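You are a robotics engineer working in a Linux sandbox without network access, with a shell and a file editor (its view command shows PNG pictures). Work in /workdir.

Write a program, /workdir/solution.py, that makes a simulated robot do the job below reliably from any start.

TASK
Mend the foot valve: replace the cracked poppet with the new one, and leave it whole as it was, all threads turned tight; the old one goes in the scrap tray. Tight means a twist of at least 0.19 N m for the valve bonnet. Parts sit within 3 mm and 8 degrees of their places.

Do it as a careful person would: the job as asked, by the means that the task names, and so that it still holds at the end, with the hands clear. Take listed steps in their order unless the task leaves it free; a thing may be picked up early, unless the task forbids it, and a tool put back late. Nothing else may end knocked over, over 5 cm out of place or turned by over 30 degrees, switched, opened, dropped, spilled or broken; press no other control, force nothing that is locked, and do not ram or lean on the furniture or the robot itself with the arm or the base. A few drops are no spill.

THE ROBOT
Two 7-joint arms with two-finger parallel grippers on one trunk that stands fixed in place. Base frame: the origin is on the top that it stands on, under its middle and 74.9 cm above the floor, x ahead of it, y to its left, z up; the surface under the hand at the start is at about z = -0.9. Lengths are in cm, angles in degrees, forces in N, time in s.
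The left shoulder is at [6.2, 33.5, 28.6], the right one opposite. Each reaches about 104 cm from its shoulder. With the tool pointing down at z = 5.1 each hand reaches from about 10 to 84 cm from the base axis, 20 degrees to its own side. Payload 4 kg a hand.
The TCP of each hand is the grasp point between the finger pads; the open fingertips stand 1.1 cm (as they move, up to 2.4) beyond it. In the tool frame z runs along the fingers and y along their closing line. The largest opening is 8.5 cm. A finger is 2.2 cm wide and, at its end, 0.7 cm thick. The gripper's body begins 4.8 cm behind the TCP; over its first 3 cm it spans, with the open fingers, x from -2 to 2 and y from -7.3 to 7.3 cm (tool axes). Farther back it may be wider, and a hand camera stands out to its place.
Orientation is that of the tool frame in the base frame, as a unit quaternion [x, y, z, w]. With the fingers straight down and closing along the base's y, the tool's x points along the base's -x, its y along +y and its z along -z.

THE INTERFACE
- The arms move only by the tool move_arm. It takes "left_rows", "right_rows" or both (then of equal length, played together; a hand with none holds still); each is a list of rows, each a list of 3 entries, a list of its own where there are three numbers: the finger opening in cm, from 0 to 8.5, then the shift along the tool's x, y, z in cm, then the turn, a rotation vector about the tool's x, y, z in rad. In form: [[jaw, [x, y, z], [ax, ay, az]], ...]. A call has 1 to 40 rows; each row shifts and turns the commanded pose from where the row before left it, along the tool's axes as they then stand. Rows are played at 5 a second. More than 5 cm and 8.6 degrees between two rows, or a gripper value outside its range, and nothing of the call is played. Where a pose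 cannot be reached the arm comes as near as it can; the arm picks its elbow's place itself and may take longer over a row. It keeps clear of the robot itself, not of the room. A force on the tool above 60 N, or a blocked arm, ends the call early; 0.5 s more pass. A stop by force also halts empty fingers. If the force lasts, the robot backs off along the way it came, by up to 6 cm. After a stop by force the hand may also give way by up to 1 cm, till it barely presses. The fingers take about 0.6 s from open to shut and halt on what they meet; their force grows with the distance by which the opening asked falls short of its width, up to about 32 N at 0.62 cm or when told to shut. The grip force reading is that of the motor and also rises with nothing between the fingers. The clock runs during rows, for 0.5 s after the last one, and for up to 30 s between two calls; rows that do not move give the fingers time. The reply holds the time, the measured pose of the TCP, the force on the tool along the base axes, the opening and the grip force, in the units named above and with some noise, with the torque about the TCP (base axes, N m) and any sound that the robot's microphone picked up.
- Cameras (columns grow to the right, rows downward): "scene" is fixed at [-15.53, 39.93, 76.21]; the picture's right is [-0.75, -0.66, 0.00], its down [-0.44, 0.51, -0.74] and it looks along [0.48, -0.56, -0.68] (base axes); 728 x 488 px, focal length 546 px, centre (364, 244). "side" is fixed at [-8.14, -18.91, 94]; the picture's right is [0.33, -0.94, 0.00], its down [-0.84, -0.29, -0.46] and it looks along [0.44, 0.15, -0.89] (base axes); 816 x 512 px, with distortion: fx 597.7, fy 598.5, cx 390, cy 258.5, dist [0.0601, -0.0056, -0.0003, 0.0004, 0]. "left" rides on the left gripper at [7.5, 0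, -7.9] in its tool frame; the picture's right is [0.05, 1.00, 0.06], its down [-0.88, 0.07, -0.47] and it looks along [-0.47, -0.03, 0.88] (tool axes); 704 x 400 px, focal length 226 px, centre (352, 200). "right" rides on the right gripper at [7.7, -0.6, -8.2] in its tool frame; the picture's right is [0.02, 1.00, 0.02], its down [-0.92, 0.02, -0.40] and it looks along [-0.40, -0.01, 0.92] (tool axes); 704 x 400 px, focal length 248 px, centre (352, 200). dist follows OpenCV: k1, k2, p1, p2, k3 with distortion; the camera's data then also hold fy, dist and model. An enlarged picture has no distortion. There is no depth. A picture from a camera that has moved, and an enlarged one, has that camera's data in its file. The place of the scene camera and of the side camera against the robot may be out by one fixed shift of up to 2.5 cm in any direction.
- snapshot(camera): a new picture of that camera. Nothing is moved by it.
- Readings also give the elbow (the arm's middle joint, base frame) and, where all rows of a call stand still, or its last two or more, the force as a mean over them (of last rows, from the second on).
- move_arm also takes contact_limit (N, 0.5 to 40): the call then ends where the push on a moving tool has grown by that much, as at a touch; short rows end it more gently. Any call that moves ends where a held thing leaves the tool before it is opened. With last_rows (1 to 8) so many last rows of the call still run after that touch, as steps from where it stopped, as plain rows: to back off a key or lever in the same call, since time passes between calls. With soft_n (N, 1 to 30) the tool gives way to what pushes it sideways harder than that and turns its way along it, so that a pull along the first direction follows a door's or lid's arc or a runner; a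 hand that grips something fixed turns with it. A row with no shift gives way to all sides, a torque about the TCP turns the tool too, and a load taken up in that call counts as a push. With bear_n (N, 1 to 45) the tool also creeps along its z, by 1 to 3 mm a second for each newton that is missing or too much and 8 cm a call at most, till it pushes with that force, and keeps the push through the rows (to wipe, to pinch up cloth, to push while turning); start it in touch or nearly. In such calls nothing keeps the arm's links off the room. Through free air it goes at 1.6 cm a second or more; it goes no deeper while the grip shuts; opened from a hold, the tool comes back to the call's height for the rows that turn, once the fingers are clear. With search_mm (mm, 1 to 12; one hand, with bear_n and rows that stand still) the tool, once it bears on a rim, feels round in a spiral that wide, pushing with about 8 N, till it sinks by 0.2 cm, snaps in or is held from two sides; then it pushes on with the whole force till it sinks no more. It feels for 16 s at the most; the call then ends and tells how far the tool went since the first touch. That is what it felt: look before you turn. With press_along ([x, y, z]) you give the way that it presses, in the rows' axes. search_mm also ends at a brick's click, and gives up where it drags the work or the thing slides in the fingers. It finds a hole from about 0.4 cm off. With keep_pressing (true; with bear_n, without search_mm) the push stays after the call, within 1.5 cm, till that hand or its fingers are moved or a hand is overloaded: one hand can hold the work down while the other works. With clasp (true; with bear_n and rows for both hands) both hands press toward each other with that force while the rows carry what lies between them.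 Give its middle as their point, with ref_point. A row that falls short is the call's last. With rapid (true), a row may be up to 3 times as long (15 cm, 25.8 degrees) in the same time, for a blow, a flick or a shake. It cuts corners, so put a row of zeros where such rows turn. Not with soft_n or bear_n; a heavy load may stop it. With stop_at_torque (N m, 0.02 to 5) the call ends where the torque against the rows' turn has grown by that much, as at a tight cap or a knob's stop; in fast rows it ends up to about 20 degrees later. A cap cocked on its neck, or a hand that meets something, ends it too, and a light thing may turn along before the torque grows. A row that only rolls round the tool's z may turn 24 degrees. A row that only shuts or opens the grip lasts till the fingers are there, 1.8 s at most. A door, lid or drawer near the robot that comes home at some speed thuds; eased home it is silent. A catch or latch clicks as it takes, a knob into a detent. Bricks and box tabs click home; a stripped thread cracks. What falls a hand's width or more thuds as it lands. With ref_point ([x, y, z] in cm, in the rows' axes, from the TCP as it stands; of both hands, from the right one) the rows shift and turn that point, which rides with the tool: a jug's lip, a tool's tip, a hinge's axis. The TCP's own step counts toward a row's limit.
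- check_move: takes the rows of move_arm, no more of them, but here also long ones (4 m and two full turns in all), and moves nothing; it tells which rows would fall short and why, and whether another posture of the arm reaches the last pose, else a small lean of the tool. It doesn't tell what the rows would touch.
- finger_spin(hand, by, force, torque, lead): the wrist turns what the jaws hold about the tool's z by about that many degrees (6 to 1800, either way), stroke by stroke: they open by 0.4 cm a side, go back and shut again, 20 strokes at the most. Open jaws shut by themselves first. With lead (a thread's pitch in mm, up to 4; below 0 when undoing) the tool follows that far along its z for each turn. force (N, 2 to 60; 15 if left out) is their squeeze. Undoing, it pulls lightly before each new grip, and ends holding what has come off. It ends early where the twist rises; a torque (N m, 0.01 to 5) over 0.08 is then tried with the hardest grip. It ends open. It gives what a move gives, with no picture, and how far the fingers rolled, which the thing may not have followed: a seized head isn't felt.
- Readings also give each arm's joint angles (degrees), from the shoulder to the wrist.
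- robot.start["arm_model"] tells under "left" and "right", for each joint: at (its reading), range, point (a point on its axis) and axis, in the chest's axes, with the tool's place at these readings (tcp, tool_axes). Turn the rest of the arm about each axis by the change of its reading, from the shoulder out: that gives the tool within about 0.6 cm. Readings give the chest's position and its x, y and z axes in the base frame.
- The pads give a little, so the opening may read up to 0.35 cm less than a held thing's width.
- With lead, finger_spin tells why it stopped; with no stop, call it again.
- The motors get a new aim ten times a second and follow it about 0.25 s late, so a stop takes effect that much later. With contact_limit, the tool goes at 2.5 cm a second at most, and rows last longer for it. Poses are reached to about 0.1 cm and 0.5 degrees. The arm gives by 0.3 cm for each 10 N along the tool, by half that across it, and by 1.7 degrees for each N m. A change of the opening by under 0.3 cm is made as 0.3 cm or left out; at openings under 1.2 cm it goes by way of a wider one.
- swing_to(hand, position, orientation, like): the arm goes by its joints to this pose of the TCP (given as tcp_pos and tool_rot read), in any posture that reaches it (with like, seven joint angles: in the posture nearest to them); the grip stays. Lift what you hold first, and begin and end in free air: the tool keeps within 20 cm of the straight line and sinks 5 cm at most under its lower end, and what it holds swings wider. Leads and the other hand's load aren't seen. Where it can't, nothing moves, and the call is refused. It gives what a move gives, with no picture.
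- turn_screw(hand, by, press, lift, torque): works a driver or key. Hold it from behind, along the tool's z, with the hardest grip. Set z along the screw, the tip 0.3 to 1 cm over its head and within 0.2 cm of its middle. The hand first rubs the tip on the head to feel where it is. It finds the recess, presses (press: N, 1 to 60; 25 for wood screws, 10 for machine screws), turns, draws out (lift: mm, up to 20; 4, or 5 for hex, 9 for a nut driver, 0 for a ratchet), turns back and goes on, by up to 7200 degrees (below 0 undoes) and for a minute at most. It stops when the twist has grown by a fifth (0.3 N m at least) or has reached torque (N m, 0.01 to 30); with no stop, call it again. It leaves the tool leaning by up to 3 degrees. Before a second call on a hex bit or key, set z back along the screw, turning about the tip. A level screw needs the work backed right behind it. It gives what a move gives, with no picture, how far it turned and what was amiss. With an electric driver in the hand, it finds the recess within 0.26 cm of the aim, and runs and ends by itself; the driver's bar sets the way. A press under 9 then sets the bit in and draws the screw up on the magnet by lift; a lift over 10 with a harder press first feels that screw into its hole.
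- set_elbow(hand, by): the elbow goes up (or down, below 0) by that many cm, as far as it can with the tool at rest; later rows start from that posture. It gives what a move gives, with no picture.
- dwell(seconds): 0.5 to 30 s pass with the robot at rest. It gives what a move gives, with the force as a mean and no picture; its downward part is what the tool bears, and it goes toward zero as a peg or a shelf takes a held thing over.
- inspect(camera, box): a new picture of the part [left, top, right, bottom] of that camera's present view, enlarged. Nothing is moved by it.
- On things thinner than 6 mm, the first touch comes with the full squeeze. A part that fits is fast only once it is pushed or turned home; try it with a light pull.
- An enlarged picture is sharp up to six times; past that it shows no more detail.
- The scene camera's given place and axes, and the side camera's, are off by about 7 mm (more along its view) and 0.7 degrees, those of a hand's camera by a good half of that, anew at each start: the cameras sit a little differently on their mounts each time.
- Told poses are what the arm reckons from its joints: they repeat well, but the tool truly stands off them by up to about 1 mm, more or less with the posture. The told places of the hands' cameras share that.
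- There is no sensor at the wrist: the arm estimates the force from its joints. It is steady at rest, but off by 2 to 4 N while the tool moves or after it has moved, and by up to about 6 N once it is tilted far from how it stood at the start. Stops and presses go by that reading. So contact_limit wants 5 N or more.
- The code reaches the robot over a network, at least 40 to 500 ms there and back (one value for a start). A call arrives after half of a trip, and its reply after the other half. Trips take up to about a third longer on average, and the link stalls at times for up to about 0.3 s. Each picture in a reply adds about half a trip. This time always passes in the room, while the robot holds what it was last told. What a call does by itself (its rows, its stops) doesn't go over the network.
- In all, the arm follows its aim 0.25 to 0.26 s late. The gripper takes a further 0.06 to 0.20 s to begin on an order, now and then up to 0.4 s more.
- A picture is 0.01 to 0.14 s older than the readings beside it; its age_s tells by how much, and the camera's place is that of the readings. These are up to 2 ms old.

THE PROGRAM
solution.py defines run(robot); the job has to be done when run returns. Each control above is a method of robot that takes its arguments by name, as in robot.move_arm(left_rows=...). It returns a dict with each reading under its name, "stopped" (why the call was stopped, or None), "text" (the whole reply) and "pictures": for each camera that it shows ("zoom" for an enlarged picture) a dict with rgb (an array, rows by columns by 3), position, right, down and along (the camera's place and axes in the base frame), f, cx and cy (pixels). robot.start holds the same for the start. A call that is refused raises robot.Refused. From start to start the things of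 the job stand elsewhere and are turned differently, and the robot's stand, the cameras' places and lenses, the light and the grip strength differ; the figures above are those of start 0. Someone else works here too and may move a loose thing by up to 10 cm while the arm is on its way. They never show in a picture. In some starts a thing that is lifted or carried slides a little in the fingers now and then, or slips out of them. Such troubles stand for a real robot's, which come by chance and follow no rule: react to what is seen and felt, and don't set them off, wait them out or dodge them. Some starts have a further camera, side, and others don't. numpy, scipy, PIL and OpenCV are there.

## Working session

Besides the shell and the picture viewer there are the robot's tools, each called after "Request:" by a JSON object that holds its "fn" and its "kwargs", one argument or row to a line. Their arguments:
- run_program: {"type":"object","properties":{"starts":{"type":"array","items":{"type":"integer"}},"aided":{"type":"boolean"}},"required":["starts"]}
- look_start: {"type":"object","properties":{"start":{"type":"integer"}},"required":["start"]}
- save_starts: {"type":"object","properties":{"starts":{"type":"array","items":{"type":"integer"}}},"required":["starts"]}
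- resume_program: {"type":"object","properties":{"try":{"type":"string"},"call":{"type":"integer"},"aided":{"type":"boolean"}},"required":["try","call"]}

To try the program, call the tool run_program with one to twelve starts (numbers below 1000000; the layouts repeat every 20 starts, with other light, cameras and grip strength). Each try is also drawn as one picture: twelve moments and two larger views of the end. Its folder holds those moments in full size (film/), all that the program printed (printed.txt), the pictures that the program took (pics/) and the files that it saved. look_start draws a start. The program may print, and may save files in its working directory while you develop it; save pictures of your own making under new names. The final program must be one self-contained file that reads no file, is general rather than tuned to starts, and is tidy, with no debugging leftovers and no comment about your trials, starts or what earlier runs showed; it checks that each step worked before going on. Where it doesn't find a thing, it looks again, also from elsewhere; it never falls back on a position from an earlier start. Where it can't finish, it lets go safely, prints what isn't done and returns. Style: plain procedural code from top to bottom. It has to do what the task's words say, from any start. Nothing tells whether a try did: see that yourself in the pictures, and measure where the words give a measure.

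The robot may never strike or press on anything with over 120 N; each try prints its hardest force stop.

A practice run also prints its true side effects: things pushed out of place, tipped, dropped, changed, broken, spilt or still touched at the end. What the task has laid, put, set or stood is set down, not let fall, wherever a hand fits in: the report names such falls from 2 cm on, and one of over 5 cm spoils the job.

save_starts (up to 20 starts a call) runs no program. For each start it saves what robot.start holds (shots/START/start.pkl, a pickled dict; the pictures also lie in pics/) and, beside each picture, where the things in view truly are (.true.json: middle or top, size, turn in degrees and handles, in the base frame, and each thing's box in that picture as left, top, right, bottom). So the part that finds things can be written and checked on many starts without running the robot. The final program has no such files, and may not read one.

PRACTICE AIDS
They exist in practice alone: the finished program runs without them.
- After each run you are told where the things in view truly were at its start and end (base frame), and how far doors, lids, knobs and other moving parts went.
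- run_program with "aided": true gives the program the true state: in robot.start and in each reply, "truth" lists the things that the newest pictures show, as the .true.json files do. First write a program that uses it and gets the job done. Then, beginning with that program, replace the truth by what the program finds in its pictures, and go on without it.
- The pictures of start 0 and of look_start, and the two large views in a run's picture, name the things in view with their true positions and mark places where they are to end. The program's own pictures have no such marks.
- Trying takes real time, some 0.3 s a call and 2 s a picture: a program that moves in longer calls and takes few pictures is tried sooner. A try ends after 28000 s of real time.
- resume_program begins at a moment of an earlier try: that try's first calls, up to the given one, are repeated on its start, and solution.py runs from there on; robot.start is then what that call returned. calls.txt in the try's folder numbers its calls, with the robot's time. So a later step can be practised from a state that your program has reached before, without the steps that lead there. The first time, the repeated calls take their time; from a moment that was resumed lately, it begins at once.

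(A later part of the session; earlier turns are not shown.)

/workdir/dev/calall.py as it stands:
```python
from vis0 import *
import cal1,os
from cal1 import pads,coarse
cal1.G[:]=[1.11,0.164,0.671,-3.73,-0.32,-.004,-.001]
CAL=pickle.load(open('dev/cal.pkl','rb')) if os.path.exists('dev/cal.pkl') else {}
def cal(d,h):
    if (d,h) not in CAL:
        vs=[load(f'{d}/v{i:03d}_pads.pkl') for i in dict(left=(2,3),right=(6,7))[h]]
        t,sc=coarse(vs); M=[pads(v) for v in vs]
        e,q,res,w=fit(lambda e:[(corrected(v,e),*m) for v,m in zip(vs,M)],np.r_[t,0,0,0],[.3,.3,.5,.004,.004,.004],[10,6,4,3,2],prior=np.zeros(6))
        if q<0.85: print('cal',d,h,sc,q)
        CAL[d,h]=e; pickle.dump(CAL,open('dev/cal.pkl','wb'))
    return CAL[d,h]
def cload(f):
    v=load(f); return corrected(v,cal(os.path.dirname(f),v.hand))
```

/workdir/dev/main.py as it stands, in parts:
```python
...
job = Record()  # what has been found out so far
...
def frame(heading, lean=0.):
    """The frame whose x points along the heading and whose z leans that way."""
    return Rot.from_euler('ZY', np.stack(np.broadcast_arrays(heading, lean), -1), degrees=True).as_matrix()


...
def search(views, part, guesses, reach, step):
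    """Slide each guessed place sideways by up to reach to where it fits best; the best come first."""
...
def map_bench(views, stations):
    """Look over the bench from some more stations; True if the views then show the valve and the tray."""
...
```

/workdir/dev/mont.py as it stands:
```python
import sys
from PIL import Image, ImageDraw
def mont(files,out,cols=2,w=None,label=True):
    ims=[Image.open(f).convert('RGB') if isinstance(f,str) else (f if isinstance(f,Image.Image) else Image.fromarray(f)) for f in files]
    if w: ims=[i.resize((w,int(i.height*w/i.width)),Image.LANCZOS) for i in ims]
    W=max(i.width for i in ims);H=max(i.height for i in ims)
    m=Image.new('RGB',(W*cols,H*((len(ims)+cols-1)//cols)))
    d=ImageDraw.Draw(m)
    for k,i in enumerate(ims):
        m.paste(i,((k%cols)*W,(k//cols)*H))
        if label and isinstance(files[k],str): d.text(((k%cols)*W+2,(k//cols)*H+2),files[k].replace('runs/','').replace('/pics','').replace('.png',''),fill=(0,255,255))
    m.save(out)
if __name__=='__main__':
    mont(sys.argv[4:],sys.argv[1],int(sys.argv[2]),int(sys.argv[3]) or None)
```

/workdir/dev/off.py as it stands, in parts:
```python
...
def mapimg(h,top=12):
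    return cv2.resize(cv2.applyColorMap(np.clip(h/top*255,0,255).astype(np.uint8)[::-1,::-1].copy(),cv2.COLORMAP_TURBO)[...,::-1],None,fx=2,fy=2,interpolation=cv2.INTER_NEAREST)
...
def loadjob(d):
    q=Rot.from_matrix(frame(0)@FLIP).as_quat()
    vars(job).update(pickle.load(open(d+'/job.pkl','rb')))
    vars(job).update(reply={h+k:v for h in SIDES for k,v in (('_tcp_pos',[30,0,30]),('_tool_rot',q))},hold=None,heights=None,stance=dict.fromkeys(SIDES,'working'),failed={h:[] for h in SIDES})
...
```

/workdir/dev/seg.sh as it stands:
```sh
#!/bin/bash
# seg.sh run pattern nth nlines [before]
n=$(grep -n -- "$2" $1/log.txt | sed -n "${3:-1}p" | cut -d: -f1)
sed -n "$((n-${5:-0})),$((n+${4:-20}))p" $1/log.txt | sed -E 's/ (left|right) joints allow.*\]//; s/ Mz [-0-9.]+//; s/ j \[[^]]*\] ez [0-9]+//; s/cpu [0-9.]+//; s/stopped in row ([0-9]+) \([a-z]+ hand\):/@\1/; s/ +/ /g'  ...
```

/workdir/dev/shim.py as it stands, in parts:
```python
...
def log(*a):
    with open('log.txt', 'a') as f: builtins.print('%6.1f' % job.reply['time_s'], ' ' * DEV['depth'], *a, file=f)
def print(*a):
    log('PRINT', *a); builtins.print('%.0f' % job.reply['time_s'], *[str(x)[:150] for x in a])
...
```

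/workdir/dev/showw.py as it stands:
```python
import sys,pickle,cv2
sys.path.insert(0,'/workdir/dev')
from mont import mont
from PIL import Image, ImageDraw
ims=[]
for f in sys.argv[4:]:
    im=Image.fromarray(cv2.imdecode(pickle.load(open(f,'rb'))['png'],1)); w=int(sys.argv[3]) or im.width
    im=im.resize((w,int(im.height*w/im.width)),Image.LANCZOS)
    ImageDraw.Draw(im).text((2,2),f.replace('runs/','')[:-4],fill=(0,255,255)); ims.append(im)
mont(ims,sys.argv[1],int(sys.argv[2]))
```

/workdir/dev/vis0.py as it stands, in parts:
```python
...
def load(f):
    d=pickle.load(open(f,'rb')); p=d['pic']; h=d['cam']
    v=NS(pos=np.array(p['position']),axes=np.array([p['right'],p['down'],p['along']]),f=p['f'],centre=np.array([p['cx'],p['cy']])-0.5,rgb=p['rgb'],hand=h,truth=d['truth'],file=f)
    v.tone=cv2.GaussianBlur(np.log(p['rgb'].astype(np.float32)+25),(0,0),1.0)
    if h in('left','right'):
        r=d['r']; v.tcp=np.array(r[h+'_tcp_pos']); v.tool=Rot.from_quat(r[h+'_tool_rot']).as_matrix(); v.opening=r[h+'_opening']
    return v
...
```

```bash
cd /workdir && R=runs/016_start; dev/seg.sh ${R}206 "can't get round" 1 0 14 170; echo; dev/seg.sh ${R}201 "can't set the" 1 0 26 190 | grep -v "look\|refine"; echo; dev/seg.sh ${R}209 "cracked poppet isn't" 1 12 10 250;  echo; grep -B7 -A3 "was blocked" ${R}205/log.txt | sed -E 's/ (left|right) joints allow.*\]//' | cut -c1-260
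```

```text
 747.9 refine spacer 1 {foot=[14.31 4.14 4.78] axis=[0. 0. 1.] score=0.75} moved [ 0. -0.01 -0.01]
 747.9 = locate left spacer {foot=[14.41 4.04 4.79] axis=[ 0. -0. 1.]} 1.20 -> {foot=[14.31 4.14 4.78] axis=[0. 0. 1.] score=0.75} TRUTH [14.4, 4.1, 5.2] tilt 180 ERR [-0
 747.9 > pick_up spring valve
 747.9 = best_hold spring valve -> hold(right h83 l-45 s45 tcp[28.47 11.3 2.05] foot[ 0.8 0. -3.19]) strain 2.3
 747.9 . move l 19 [30.15, 47.96, 40.11] h-0/l-0 F [-1.9, 0.7, -1.8] o 4.08
 755.4 . swin r 0 [38.03, -29.94, 41.99] h0/l0 F [-1.0, -2.2, -1.1] o 6.0
 759.1 . move r 17 [28.63, 11.41, 14.01] h83/l-45 F [-1.3, -2.2, 2.0] o 3.4
 764.1 . move r 17 9 [28.41, 11.25, 5.76] h83/l-45 F [-1.2, -2.4, 3.5] o 3.4
 768.4 look w052_pick_up.pkl [28.66 12.87 0.36]
 768.4 refine spring 1 {foot=[28.86 14.04 0.35] axis=[-0.06 -1. 0. ] score=0.56} moved [-0.16 0.05 -0.01]
 768.4 = locate right spring {foot=[28.81 14.09 0.36] axis=[-0.12 -0.99 0. ]} 1.20 -> {foot=[28.86 14.04 0.35] axis=[-0.06 -1. 0. ] score=0.56} TRUTH [28.8, 12.9, 0.4] ti
 768.4 . move r 1 [28.69, 11.22, 5.89] h87/l-45 F [-2.3, -0.9, 0.7] o 3.4
 770.1 . move r 11 7 [28.74, 11.23, 5.15] h86/l-45 F [-0.9, -1.9, 2.2] o 3.4 @4 TOUCH
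 772.0 . move r 16 7 [28.69, 11.27, 5.02] h87/l-44 F [-1.7, 0.3, 1.8] o 3.4 @4 TOUCH
 773.7 PRINT Trying again: the right hand can't get round the spring

1453.5 > pick_up spring valve
1453.5 = best_hold spring valve -> hold(right h-128 l40 s-42 tcp[ 2.23 25.57 2.46] foot[-0.86 0. -3.09]) strain 4.8
1453.5 CHECK right hand would fall short: row 8, 9, 10 (row 8: the arm would meet the other arm; short by 8.9 cm and 0.0 degrees; another posture of the arm reaches the last pose)
1453.5 CHECK right hand would fall short: row 10, 11, 12 (row 10: the arm would meet the other arm; short by 8.9 cm and 0.0 degrees; another posture of the arm reaches the last pose)
1453.5 . move r 32 [2.35, 25.61, 14.63] h-128/l40 F [-1.9, -2.0, -2.5] o 3.47
1462.6 . move r 17 9 [2.19, 25.52, 6.07] h-128/l40 F [-2.1, -2.3, -0.6] o 3.47
1466.8 = locate right spring {foot=[ 3.87 27.65 0.64] axis=[-0.61 -0.78 0.15]} 1.20 -> {foot=[ 3.74 27.55 0.59] axis=[-0.61 -0.78 0.15] score=0.66} TRUTH [3.1, 26.8, 0.7] tilt 90 ERR [-0.15 
1466.8 . move r 1 [2.12, 25.42, 6.07] h-128/l40 F [-1.8, -1.5, -1.2] o 3.47
1468.2 . move r 11 7 [2.05, 25.52, 2.41] h-128/l40 F [-1.8, -2.0, -0.7] o 3.47
1471.2 . move r 1 [2.06, 25.52, 2.42] h-128/l40 F [-1.8, -1.9, -0.8] o 2.11
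1472.6 . move r 7 14 [2.12, 25.43, 5.46] h-128/l40 F [-1.7, -2.0, -1.8] o 2.11
1474.8 . move r 7 [2.09, 25.51, 15.53] h-128/l40 F [-0.8, -1.6, -2.5] o 2.11
1477.0 > put_down valve
1477.0 CHECK right hand would fall short: row 2, 3 (row 2: the arm would meet the other arm; short by 9.6 cm and 0.0 degrees; another posture of the arm reaches the last pose)
1477.0 CHECK right hand would fall short: row 2, 3, 4, 5, 6, 7, 8, 9, 10, 11, 12, 13, 14, 15 (row 2: the arm would meet the other arm; short by 9.6 cm and 0.0 degrees; another posture of the
1477.0 . move r 18 [14.64, 5.02, 15.64] h135/l-42 F [-0.7, 1.0, 0.2] o 2.11
1482.8 . move r 20 9 [14.61, 4.98, 5.93] h135/l-42 F [-1.4, 0.7, 0.9] o 2.11
1487.5 > lower hold(right h-128 l40 s-42 tcp[ 2.12 25.46 2.41] foot[-0.85 0. -3.09]) {cost=30.20 tcp=[14.5 5. 2.51] turn=h135/l-42 place={foot=[13.5 6. -0.37] axis=[0. 0. 1.]}}
1487.5 . move r 1 [14.47, 5.0, 5.93] h135/l-41 F [-0.5, 1.8, 0.0] o 2.11
1488.5 . move r 30 6 [14.49, 4.94, 2.95] h135/l-42 F [-2.0, 1.1, 1.1] o 2.11 @24 TOUCH
1494.0 . move r 10 6 [14.52, 4.93, 2.95] h135/l-42 F [-0.6, 1.1, 0.4] o 2.11 @3 TOUCH
1495.4 . move r 1 [14.53, 4.99, 3.54] h135/l-41 F [-1.3, 1.3, -0.7] o 2.11
1496.9 = lower -> False 
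1496.9 PRINT Trying again: the right hand can't set the spring down there

1059.0 . move l 3 9 [15.43, -26.27, 13.35] h45/l1 F [1.1, -2.4, -0.2] o 2.55
1060.3 look w139_pick_up.pkl [ 15.33 -26.27 6.47]
1060.3 refine cracked poppet 1 {foot=[ 15.19 -26.34 2.91] axis=[0. 0. 1.] score=0.74} moved [-0.04 -0.07 -0.05]
1060.3 = locate left cracked poppet {foot=[ 15.33 -26.27 2.96] axis=[0. 0. 1.]} 1.20 -> {foot=[ 15.19 -26.34 2.91] axis=[0. 0. 1.] score=0.74} TRUTH [15.2, -26.3, 6.4] tilt 0 ERR [-0.01 -0.04 0.02]
1060.3 . move l 1 [15.28, -26.24, 13.37] h45/l-0 F [0.6, -2.9, -0.9] o 2.55
1061.8 . move l 1 [15.26, -26.24, 13.36] h45/l-0 F [0.7, -2.8, -0.5] o 2.55
1062.8 . move l 1 [15.26, -26.24, 13.36] h45/l-0 F [0.8, -2.9, -0.7] o 2.55
1063.7 . move l 12 7 [15.13, -26.38, 9.34] h45/l-0 F [0.4, -2.2, 0.0] o 2.55
1066.8 . move l 1 [15.16, -26.37, 9.37] h45/l0 F [0.7, -2.8, 0.1] o 1.15
1068.0 . move l 7 14 [15.11, -26.35, 11.65] h45/l-0 F [0.7, -1.6, -2.3] o 1.15 left hand out of reach, approached as far as the arm can: row 6 (row 6: the arm would meet the other arm; short by 0.4 cm and 0.0 degrees)
1069.9 PRINT Trying again: the cracked poppet isn't where it should be
1069.9 > back_off
1069.9 . move l 1 [15.12, -26.36, 11.64] h45/l-0 F [0.6, -1.5, -1.6] o 3.95
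1071.3 . move l 6 20 [15.12, -26.35, 11.63] h45/l-0 F [0.7, -1.5, -1.4] o 3.95 left hand out of reach, approached as far as the arm can: row 1 (row 1: the arm would meet the other arm; short by 0.5 cm and 0.0 degrees)
1072.2 > hunt cracked poppet
1072.2 > close_views cracked poppet {foot=[ 15.24 -26.33 2.96] axis=[0. 0. 1.]}
1072.2 CHECK left hand would fall short: row 1 (row 1: the arm would meet the other arm; short by 14.8 cm and 0.0 degrees; another posture of the arm reaches the last pose)
1072.2 CHECK left hand would fall short: row 1 (row 1: the arm would meet the other arm; short by 9.8 cm and 0.0 degrees; another posture of the arm reaches the last pose)
1072.2 CHECK left hand would fall short: row 1, 2, 3 (row 1: the arm would meet the other arm; short by 11.4 cm and 0.0 degrees; another posture of the arm reaches the last pose)
1072.2 CHECK left hand would fall short: row 1 (row 1: the arm would meet the other arm; short by 14.8 cm and 0.0 degrees; another posture of the arm reaches the last pose)
1072.2 CHECK left hand would fall short: row 1 (row 1: the arm would meet the other arm; short by 6.8 cm and 0.0 degrees; another posture of the arm reaches the last pose)
1072.2 CHECK left hand would fall short: row 1 (row 1: the arm would meet the other arm; short by 4.8 cm and 0.0 degrees; another posture of the arm reaches the last pose)
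1072.2 CHECK left hand would fall short: row 1, 2, 4 (row 1: the arm would meet the other arm; short by 11.4 cm and 0.0 degrees; another posture of the arm reaches the last pose)

1089.4   . move r 18 9 [35.01, 15.1, 5.88] h105/l-60 F [-0.3, -1.9, -0.5] Mz -0.1 o 3.48 j [-10, 98, -82, 109, 91, 26, 11] ez 22 the right upper arm leant on something, up to 18 N
1093.6   look w247_pick_up.pkl [34.53 16.68  0.33]
1093.6   refine spring 1 {foot=[34.31 17.95  0.35] axis=[ 0.25 -0.97  0.  ] score=0.50} moved [0.01 0.02 0.01]
1093.6   = locate right spring {foot=[34.2  17.93  0.33] axis=[ 0.25 -0.97  0.  ] score=0.57} 1.20 -> {foot=[34.31 17.95  0.35] axis=[ 0.25 -0.97  0.  ] score=0.50} cpu 0.0 TRUTH [34.5, 16.8, 0.5] tilt 90 ERR [ 0.13 -0.1  -0.15]
1093.6   . move r 1  [34.96, 15.11, 5.93] h104/l-60 F [-0.3, -1.7, -1.0] Mz -0.31 o 3.48 j [-10, 98, -82, 109, 90, 26, 11] ez 22 the right upper arm leant on something, up to 22 N
1094.8   . move r 1  [35.14, 15.04, 5.88] h105/l-60 F [-1.7, -1.9, -0.6] Mz -0.34 o 3.48 j [-10, 98, -82, 108, 89, 26, 12] ez 22 the right upper arm leant on something, up to 23 N
1095.7   . move r 1  [34.95, 15.1, 5.93] h105/l-60 F [-0.8, -2.9, -0.7] Mz -0.34 o 3.48 j [-10, 98, -82, 109, 90, 26, 12] ez 22 the right upper arm leant on something, up to 30 N
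1096.6   . move r 13 7 [35.58, 15.06, 4.9] h105/l-59 F [-1.2, -1.8, -1.5] Mz -0.28 o 3.48 j [-10, 96, -79, 108, 89, 22, 13] ez 24 the right upper arm leant on something, up to 63 N hardest press of base, trunk or arm so far: 63 N stops so far: 1 stopped in row
1099.3  PRINT Trying again: stopped in row 7 (right hand): the arm was blocked (upper arm on something outside); the commanded pose is now the measured one
1099.3  > back_off
1099.3   . move r 19 20 [35.51, 15.15, 14.37] h105/l-59 F [-2.3, -1.2, -2.6] Mz -0.45 o 3.48 j [-10, 87, -87, 110, 79, 27, 11] ez 31 hardest press of base, trunk or arm so far: 63 N stops so far: 1
1103.8  > pick_up spring valve
```

```bash
cd /workdir && cat > dev/elb.py <<'EOF'
import sys,re,numpy as np
for d in sys.argv[1:]:
    E=[];lean=0
    for l in open(d+'/log.txt'):
        m=re.search(r'\. move .*j \[([^]]*)\] ez (\d+)',l)
        if m: j=[int(x) for x in m.group(1).split(',')]; E.append((int(m.group(2)),abs(j[2])))
        lean+='leant on' in l
    E=np.array(E); print(d[5:],'ez min',E[:,0].min(),'j3 max',E[:,1].max(),'med',int(np.median(E[:,1])),'LEANT %d'%lean if lean else '',end=' | ')
EOF
python dev/elb.py runs/01[3-6]_*; echo; awk '$1>=1030 && $1<=1061' runs/016_start209/log.txt | sed -E 's/ (left|right) joints allow.*\]//; s/ F \[[^]]*\] Mz [-0-9.]+//; s/ +/ /g' | cut -c1-200 | grep -v "look\|is_it\|best_fit"; grep "\. move l" runs/014_start9/log.txt | awk 'NR%25==0' | sed -E 's/ (left|right) joints allow.*\]//; s/ F \[[^]]*\] Mz [-0-9.]+//; s/ +/ /g' | cut -c1-130
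```

```text
013_start0 ez min 50 j3 max 154 med 52  | 013_start10 ez min 50 j3 max 80 med 20  | 013_start6 ez min 46 j3 max 151 med 60  | 013_start9 ez min 47 j3 max 55 med 24  | 014_start10 ez min 48 j3 max 154 med 137  | 014_start12 ez min 45 j3 max 63 med 40  | 014_start13 ez min 49 j3 max 56 med 23  | 014_start14 ez min 51 j3 max 58 med 17  | 014_start16 ez min 46 j3 max 56 med 5  | 014_start2 ez min 31 j3 max 74 med 22  | 014_start5 ez min 48 j3 max 57 med 23  | 014_start9 ez min 51 j3 max 51 med 13  | 015_start101 ez min 48 j3 max 85 med 46  | 015_start103 ez min 50 j3 max 59 med 22  | 015_start104 ez min 58 j3 max 101 med 22  | 015_start107 ez min 46 j3 max 81 med 50  | 015_start108 ez min 48 j3 max 92 med 25  | 015_start110 ez min 42 j3 max 74 med 37  | 015_start111 ez min 47 j3 max 61 med 30  | 015_start114 ez min 51 j3 max 53 med 17  | 015_start115 ez min 46 j3 max 56 med 30  | 015_start117 ez min 48 j3 max 62 med 21  | 015_start118 ez min 51 j3 max 87 med 31  | 015_start119 ez min 48 j3 max 62 med 39  | 016_start200 ez min 51 j3 max 58 med 20  | 016_start201 ez min 38 j3 max 158 med 43  | 016_start202 ez min 62 j3 max 55 med 13  | 016_start203 ez min 48 j3 max 118 med 37  | 016_start204 ez min 43 j3 max 128 med 40  | 016_start205 ez min 22 j3 max 161 med 50 LEANT 8 | 016_start206 ez min 44 j3 max 146 med 27  | 016_start207 ez min 44 j3 max 155 med 116  | 016_start208 ez min 48 j3 max 154 med 30  | 016_start209 ez min 38 j3 max 174 med 26  | 
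1030.1 = close_views -> [view, view] cpu 0.4 
1030.1 > pick_up cracked poppet tray
1030.1 = best_hold cracked poppet tray -> hold(left h0 l0 s0 tcp[ 15.33 -26.27 9.47] foot[ 0. 0. -6.51]) cpu 0.8 strain 1.9
1030.1 CHECK left hand would fall short: row 8, 9 (row 8: the arm would meet the other arm; short by 8.0 cm and 0.0 degrees; another posture of the arm reaches the last pose)
1030.1 CHECK left hand would fall short: row 9, 10 (row 9: the arm would meet the other arm; short by 7.9 cm and 0.0 degrees; another posture of the arm reaches the last pose)
1030.1 CHECK left hand would fall short: row 6, 7, 10, 11 (row 6: joint 4, 6 at its end (1 is at the shoulder); short by 1.7 cm and 23.0 degrees; another posture of the arm reaches the last pose)
1030.1 CHECK left hand would fall short: row 8, 9 (row 8: the arm would meet the robot's body; short by 2.1 cm and 0.0 degrees; another posture of the arm reaches the last pose)
1030.1 CHECK left hand would fall short: row 7, 8 (row 7: the arm would meet the other arm; short by 7.9 cm and 0.0 degrees; another posture of the arm reaches the last pose)
1030.1 PRINT Trying again: the left hand finds no way
1030.1 > back_off
1030.1 . move l 20 20 [21.8, -29.09, 14.4] h-135/l-30 o 2.55 j [-103, -50, -147, 73, -59, 69, 107] ez 55
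1039.1 . move l 22 [37.89, 29.86, 42.25] h0/l-0 o 2.55 j [-104, -12, -89, 82, -12, 96, 13] ez 69
1044.6 . swin l 0 [37.99, 29.99, 42.05] h0/l-0 o 2.55 j [4, 1, 0, 84, 0, 94, -5] ez 70
1050.4 > pick_up cracked poppet tray
1050.4 = best_hold cracked poppet tray -> hold(left h45 l0 s0 tcp[ 15.33 -26.27 9.47] foot[ 0. 0. -6.51]) cpu 0.7 strain 3.4
1050.4 CHECK left hand would fall short: row 6, 7, 8 (row 6: the arm would meet the other arm; short by 0.5 cm and 0.0 degrees; no clear posture reaches the last pose from here; it does with the tool 
1050.4 CHECK left hand would fall short: row 7, 8 (row 7: the arm would meet the other arm; short by 8.6 cm and 0.0 degrees; no clear posture reaches the last pose from here; it does with the tool tur
1050.4 CHECK left hand would fall short: row 6, 7, 8 (row 6: the arm would meet the other arm; short by 0.5 cm and 0.0 degrees; no clear posture reaches the last pose from here; it does with the tool 
1050.4 CHECK left hand would fall short: row 6, 7, 8 (row 6: the arm would meet the other arm; short by 0.4 cm and 0.0 degrees; no clear posture reaches the last pose from here; it does with the tool 
1050.4 CHECK left hand would fall short: row 7, 8, 9 (row 7: the arm would meet the other arm; short by 0.5 cm and 1.0 degrees; no clear posture reaches the last pose from here; it does with the tool 
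1050.4 CHECK left hand would fall short: row 8, 9 (row 8: the arm would meet the other arm; short by 8.6 cm and 0.0 degrees; no clear posture reaches the last pose from here; it does with the tool tur
1050.4 CHECK left hand would fall short: row 8, 9 (row 8: the arm would meet the other arm; short by 8.8 cm and 0.0 degrees; no clear posture reaches the last pose from here; it does with the tool tur
1050.4 CHECK left hand would fall short: row 7, 8, 9 (row 7: the arm would meet the other arm; short by 0.5 cm and 1.0 degrees; no clear posture reaches the last pose from here; it does with the tool 
1050.4 CHECK left hand would fall short: row 7, 8, 9 (row 7: the arm would meet the other arm; short by 0.5 cm and 1.0 degrees; no clear posture reaches the last pose from here; it does with the tool 
1050.4 . move l 22 [15.19, -26.13, 14.76] h45/l-0 o 2.55 j [73, 47, -15, 64, 12, 68, -133] ez 56
1059.0 . move l 3 9 [15.43, -26.27, 13.35] h45/l1 o 2.55 j [72, 49, -16, 65, 13, 67, -134] ez 56
1060.3 refine cracked poppet 1 {foot=[ 15.19 -26.34 2.91] axis=[0. 0. 1.] score=0.74} moved [-0.04 -0.07 -0.05]
1060.3 = locate left cracked poppet {foot=[ 15.33 -26.27 2.96] axis=[0. 0. 1.]} 1.20 -> {foot=[ 15.19 -26.34 2.91] axis=[0. 0. 1.] score=0.74} cpu 0.1 TRUTH [15.2, -26.3, 6.4] tilt 0 ERR [-0.01 -0.04 
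1060.3 . move l 1 [15.28, -26.24, 13.37] h45/l-0 o 2.55 j [73, 49, -16, 65, 13, 67, -134] ez 56
 161.3 . move l 1 [15.36, -26.36, 17.67] h30/l0 o 4.47 j [69, 47, -24, 61, 18, 73, -121] ez 56
 216.7 . move l 7 12 [15.27, -26.33, 13.77] h75/l-0 o 2.99 j [75, 48, -12, 64, 9, 67, -162] ez 56 stopped in row 7 (left hand): TO
 271.3 . move l 7 12 [15.3, -26.23, 14.05] h75/l-0 o 2.84 j [76, 48, -9, 64, 7, 68, -160] ez 56 stopped in row 7 (left hand): TOUC
 332.2 . move l 1 [15.28, -26.3, 13.95] h0/l-0 o 3.51 j [72, 49, -18, 64, 15, 68, -90] ez 56
 405.2 . move l 8 9 [15.29, -26.32, 10.56] h0/l-0 o 4.12 j [73, 51, -16, 66, 14, 64, -90] ez 55
 466.4 . move l 1 [19.99, -5.04, 9.87] h-0/l-0 o 1.16 j [58, 30, -15, 111, 12, 39, -81] ez 64
 529.6 . move l 7 [23.93, -16.65, 14.48] h15/l-0 o 2.64 j [64, 38, -9, 82, 7, 59, -90] ez 61
 608.3 . move l 7 14 [34.59, 1.47, 5.53] h-0/l-0 o 2.09 j [41, 36, -8, 109, 8, 34, -55] ez 62
 695.7 . move l 1 [15.24, -26.32, 14.0] h45/l-0 o 4.32 j [81, 47, 0, 65, 0, 67, -125] ez 57
 906.0 . move l 11 [15.23, -26.34, 18.21] h30/l0 o 4.44 j [83, 45, 6, 61, -4, 73, -107] ez 58
```

```bash
cd /workdir && cat > dev/moved.py <<'EOF'
import sys,glob,pickle,numpy as np
for d in sys.argv[1:]:
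    last={}
    for f in sorted(glob.glob(d+'/w*.pkl')):
        for x in pickle.load(open(f,'rb'))['truth']:
            if 'centre' in x and not any(k in x['name'] for k in ('new pop','cracked','spring','guide','bonnet')):
                c=np.array(x['centre']); n=x['name']
                if n in last and abs(c-last[n][0]).max()>0.15: print(d[5:],n,last[n][0],'->',c,last[n][1],f.split('/')[-1][:4])
                last[n]=(c,f.split('/')[-1][:4])
EOF
python dev/moved.py runs/01[3-6]_*
```

```text
016_start205 float arm carton [ 52.  -49.4   8.2] -> [ 52.2 -49.5   8.2] w243 w256
016_start207 leaflet [53.9 11.2 12.5] -> [55.2 11.7 12.5] w217 w218
016_start208 float arm carton [ 56.1 -53.5   5.6] -> [ 56.3 -53.6   5.6] w283 w284
```

```bash
cd /workdir && R=runs/016_start; dev/seg.sh ${R}207 "look w217" 1 20 4 190; echo; dev/seg.sh ${R}208 "look w283" 1 8 0 230;  python dev/showw.py /tmp/a.png 3 520 ${R}207/w007*.pkl ${R}207/w21[5678]*.pkl ${R}208/w011*.pkl ${R}208/w28[345]*.pkl; ls ${R}207 | head -20 | tr '\n' ' '
```

```text
 845.3 look w215_hunt.pkl [ 14.67 -20.31 -0.25]
 845.3 = best_fit [view] spacer {foot=[ 14.67 -20.31 -0.69] axis=[0. 0. 1.] score=0.45} -> {foot=[ 12.62 -21.3 0.14] axis=[ 0.36 -0.93 0. ] score=0.47} 
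 845.3 = is_it view spacer {foot=[ 12.62 -21.3 0.14] axis=[ 0.36 -0.93 0. ] score=0.47} -> False 
 845.3 look w216_hunt.pkl [ 47.69 -20.78 -0.69]
 845.3 look w217_hunt.pkl [45.19 -7.03 0.66]
 845.3 = best_fit [view] spacer {foot=[45.63 -7.03 0.66] axis=[-1. 0. 0.] score=0.71} -> {foot=[47.06 -7.43 0.53] axis=[-0. -1. 0.] score=0.67} TRUTH [37.2, 0.2, -0.2] tilt 0 ERR [ 9.86 -8.0
 845.3 = is_it view spacer {foot=[47.06 -7.43 0.53] axis=[-0. -1. 0.] score=0.67} -> True 
 845.3 > close_views spacer {foot=[47.06 -7.43 0.53] axis=[-0. -1. 0.] score=0.67}
 845.3 . move r 23 [46.64, -8.64, 14.1] h-120/l30 F [0.5, -0.3, -2.1] o 6.05
 856.0 . move r 16 9 [46.52, -8.7, 6.55] h-120/l30 F [-1.6, -1.0, 1.1] o 6.12
 859.8 look w218_close_views.pkl [47.06 -7.87 0.53]
 859.8 = close_views -> [view] 
 859.8 = best_fit [view] spacer {foot=[47.06 -7.43 0.53] axis=[-0. -1. 0.] score=0.67} -> {foot=[48.35 -7.67 0.93] axis=[ 0.62 -0.71 -0.34] score=0.73} 
 859.8 = is_it view spacer {foot=[48.35 -7.67 0.93] axis=[ 0.62 -0.71 -0.34] score=0.73} -> True 
 859.8 > pick_up cracked poppet tray
 859.8 = best_hold cracked poppet tray -> hold(right h135 l0 s0 tcp[20.87 2.55 9.21] foot[ 0. 0. -6.47]) strain 0.2
 859.8 . move r 40 [21.79, 2.1, 34.12] h127/l1 F [0.7, -2.9, -0.1] o 2.59
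 870.5 . move r 7 [20.98, 2.5, 14.17] h135/l-0 F [1.7, -2.2, 1.8] o 2.59
 872.7 . move r 3 9 [20.9, 2.54, 13.08] h135/l0 F [1.5, -1.2, 1.7] o 2.59
 873.9 look w219_pick_up.pkl [20.87 2.55 6.22]
 873.9 refine cracked poppet 1 {foot=[20.88 2.55 2.85] axis=[0. 0. 1.] score=0.73} moved [0.01 0. 0.1 ]
 873.9 = locate right cracked poppet {foot=[20.87 2.55 2.74] axis=[0. 0. 1.]} 1.20 -> {foot=[20.88 2.55 2.85] axis=[0. 0. 1.] score=0.73} TRUTH [20.9, 2.6, 6.3] tilt 0 ERR [-0.02 -0.05 0.02]
 873.9 . move r 1 [20.83, 2.59, 13.22] h135/l-0 F [1.9, 0.1, -0.2] o 2.59
 874.8 . move r 12 7 [20.92, 2.48, 9.23] h135/l0 F [2.4, -1.9, 1.6] o 2.59
 877.8 . move r 1 [20.92, 2.48, 9.24] h135/l0 F [2.4, -1.8, 1.7] o 1.15

1039.1 look w283_close_views.pkl [ 46.19 -34.63 -0.45]
1039.1 = close_views -> [view, view] 
1039.1 = best_fit [view, view] cracked poppet {foot=[ 49.24 -33.63 0.47] axis=[-0.91 -0.3 -0.27] score=0.52} -> {foot=[ 42.77 -34.16 1.3 ] axis=[ 0.65 -0.72 -0.23] score=0.28} TRUTH [22.3, 9.3, 2.9] tilt 0 ERR [ 22.65 -45.87 -2.37
1039.1 = is_it view cracked poppet {foot=[ 42.77 -34.16 1.3 ] axis=[ 0.65 -0.72 -0.23] score=0.28} -> False 
1039.1 . move r 27 [25.98, -47.96, 37.98] h-0/l-0 F [1.8, 1.2, -0.3] o 8.51
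1048.5 look w284_hunt.pkl [ 43.22 -55.35 2.53]
1048.5 = best_fit [view] cracked poppet {foot=[ 43.22 -55.35 5.87] axis=[ 0. 0. -1.] score=0.42} -> {foot=[ 42.63 -56.41 3.05] axis=[ 0.49 0.85 -0.19] score=0.23} TRUTH [22.3, 9.3, 2.9] tilt 0 ERR [ 21.95 -62.87 -0.5 ]
1048.5 = is_it view cracked poppet {foot=[ 42.63 -56.41 3.05] axis=[ 0.49 0.85 -0.19] score=0.23} -> False 
1048.5 look w285_hunt.pkl [ 43.47 -35.6 2.53]
calls.txt film film.png job.pkl log.txt pics printed.txt solution.py w001_check_camera.pkl w002_check_camera.pkl w003_check_camera.pkl w004_check_camera.pkl w005_check_camera.pkl w006_check_camera.pkl w007_check_camera.pkl w008_check_camera.pkl w009_map_bench.pkl w010_map_bench.pkl w011_map_bench.pkl w012_map_bench.pkl 
```

View /tmp/a.png

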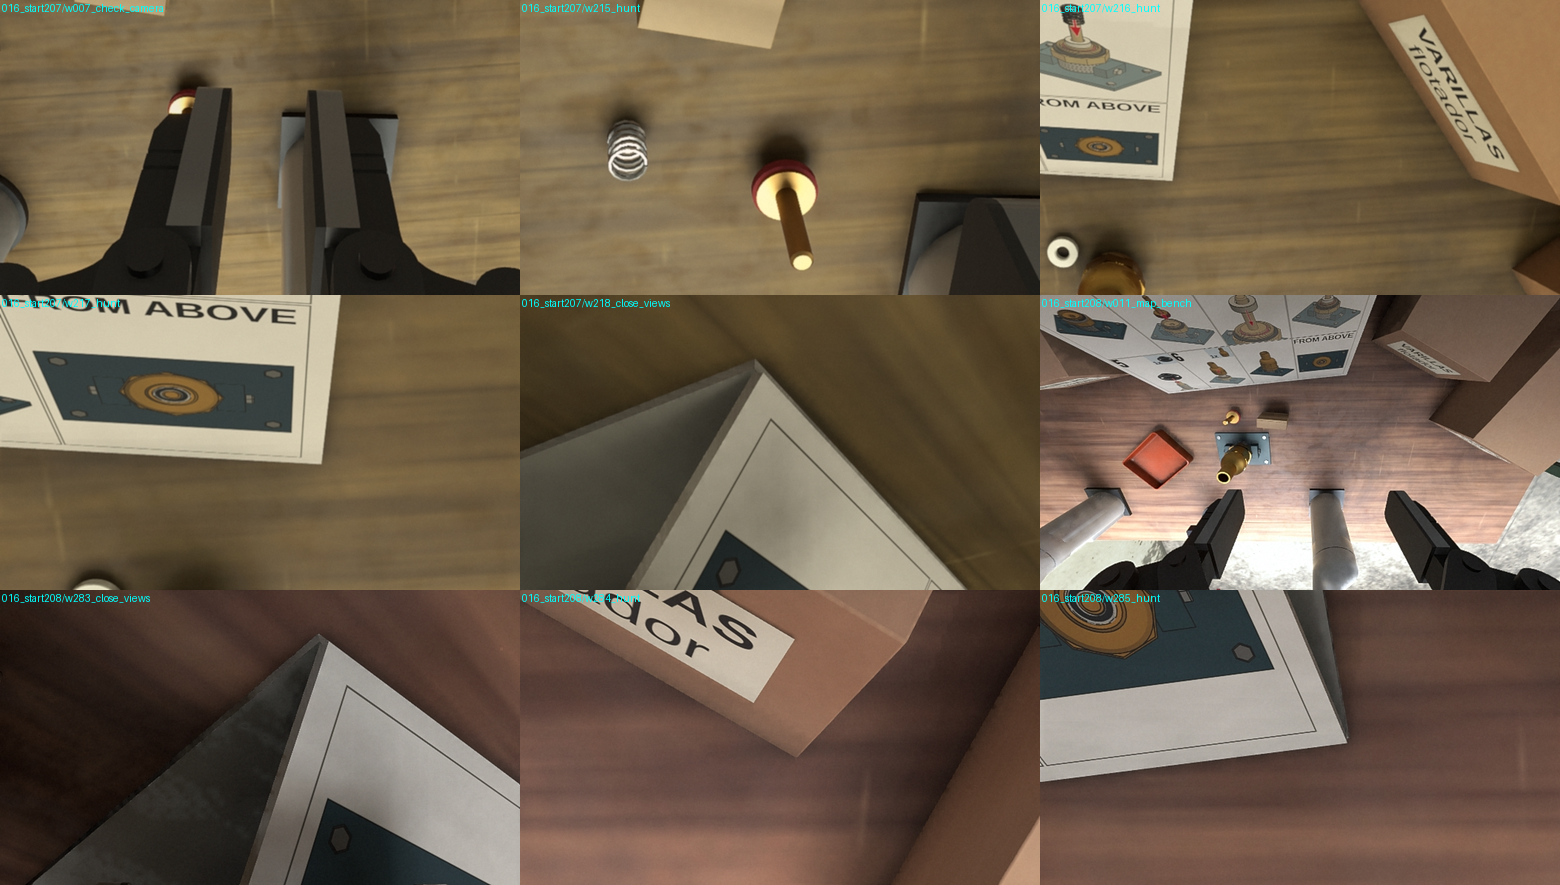

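```bash
cd /workdir && cat > /tmp/t7.py <<'EOF'
exec(open('/workdir/dev/off.py').read())
ims=[]
for d in sorted(glob.glob('runs/01[56]_*'))[:20]:
    loadjob(d); T={}
    for f in sorted(glob.glob(d+'/w*map_bench.pkl')+glob.glob(d+'/w00*.pkl')):
        for x in pickle.load(open(f,'rb'))['truth']:
            if 'centre' in x: T[x['name']]=x
    im=mapimg(np.maximum(job.clutter,job.fixed),20).copy()
    for n,x in T.items():
        if 'carton' in n or 'block' in n:
            c=np.array(x['centre']); s=np.array(x['size'])/2; k=[k for k in x if 'turn' in k][0]
            P=np.array([c+frame(x[k])@(s*[a,b,0]) for a,b in((1,1),(1,-1),(-1,-1),(-1,1))])
            uv=np.column_stack([(60-P[:,1])*4,(66-P[:,0])*4]).astype(np.int32); cv2.polylines(im,[uv],True,(255,255,255),1)
    cv2.putText(im,d[5:],(5,300),0,0.5,(255,255,255)); ims.append(cv2.resize(im,None,fx=0.8,fy=0.8,interpolation=cv2.INTER_AREA))
cv2.imwrite('/tmp/maps.png',np.vstack([np.hstack(ims[i:i+4]) for i in range(0,20,4)])[...,::-1])
EOF
python /tmp/t7.py
```

```text
Traceback (most recent call last):
  File "/tmp/t7.py", line 11, in <module>
    c=np.array(x['centre']); s=np.array(x['size'])/2; k=[k for k in x if 'turn' in k][0]
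                                                        ~~~~~~~~~~~~~~~~~~~~~~~~~~~~~^^^
IndexError: list index out of range
```

View /tmp/maps.png

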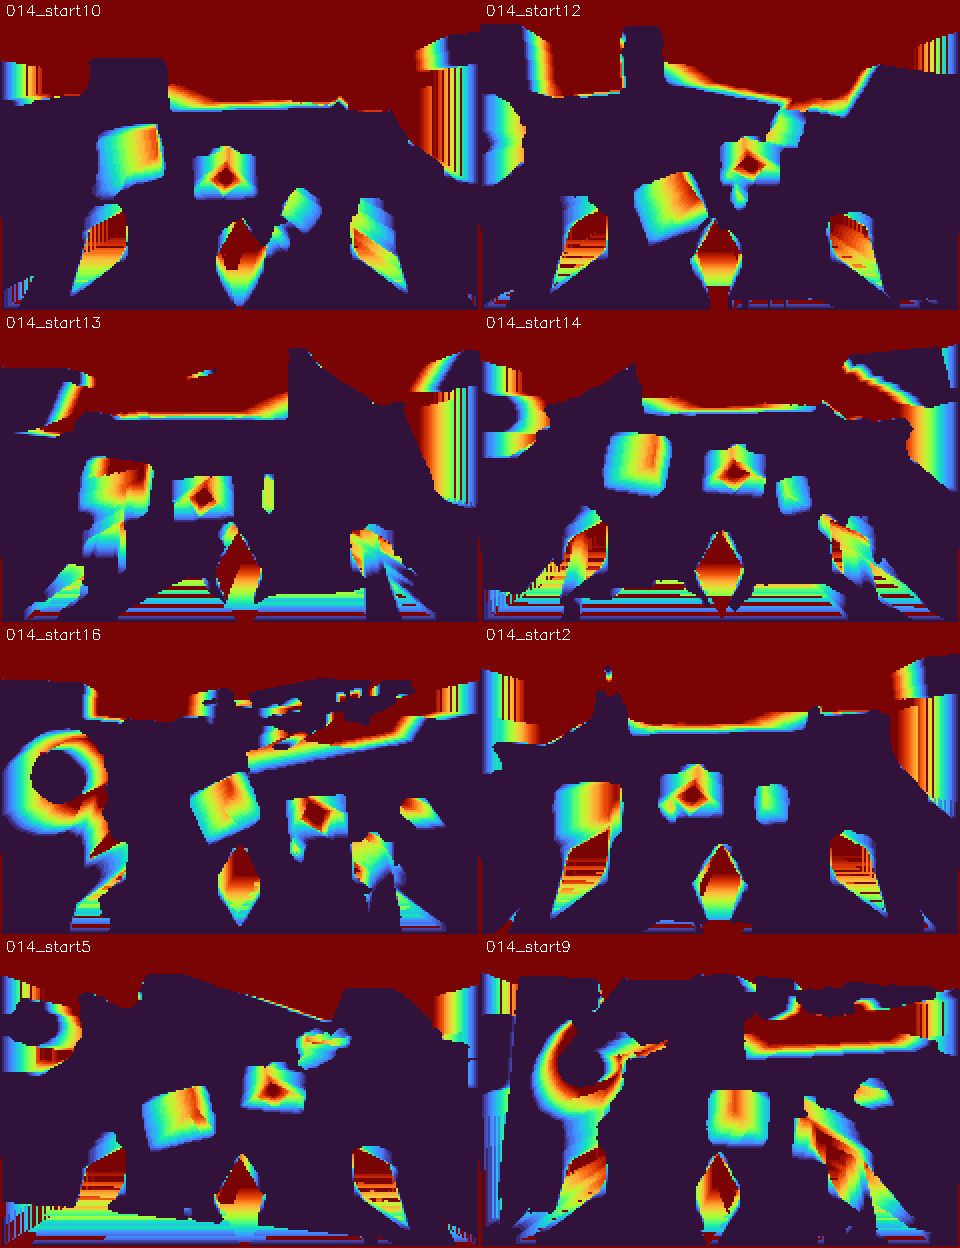

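```bash
cd /workdir && wc -l dev/main.py
```

```text
1186 dev/main.py
```

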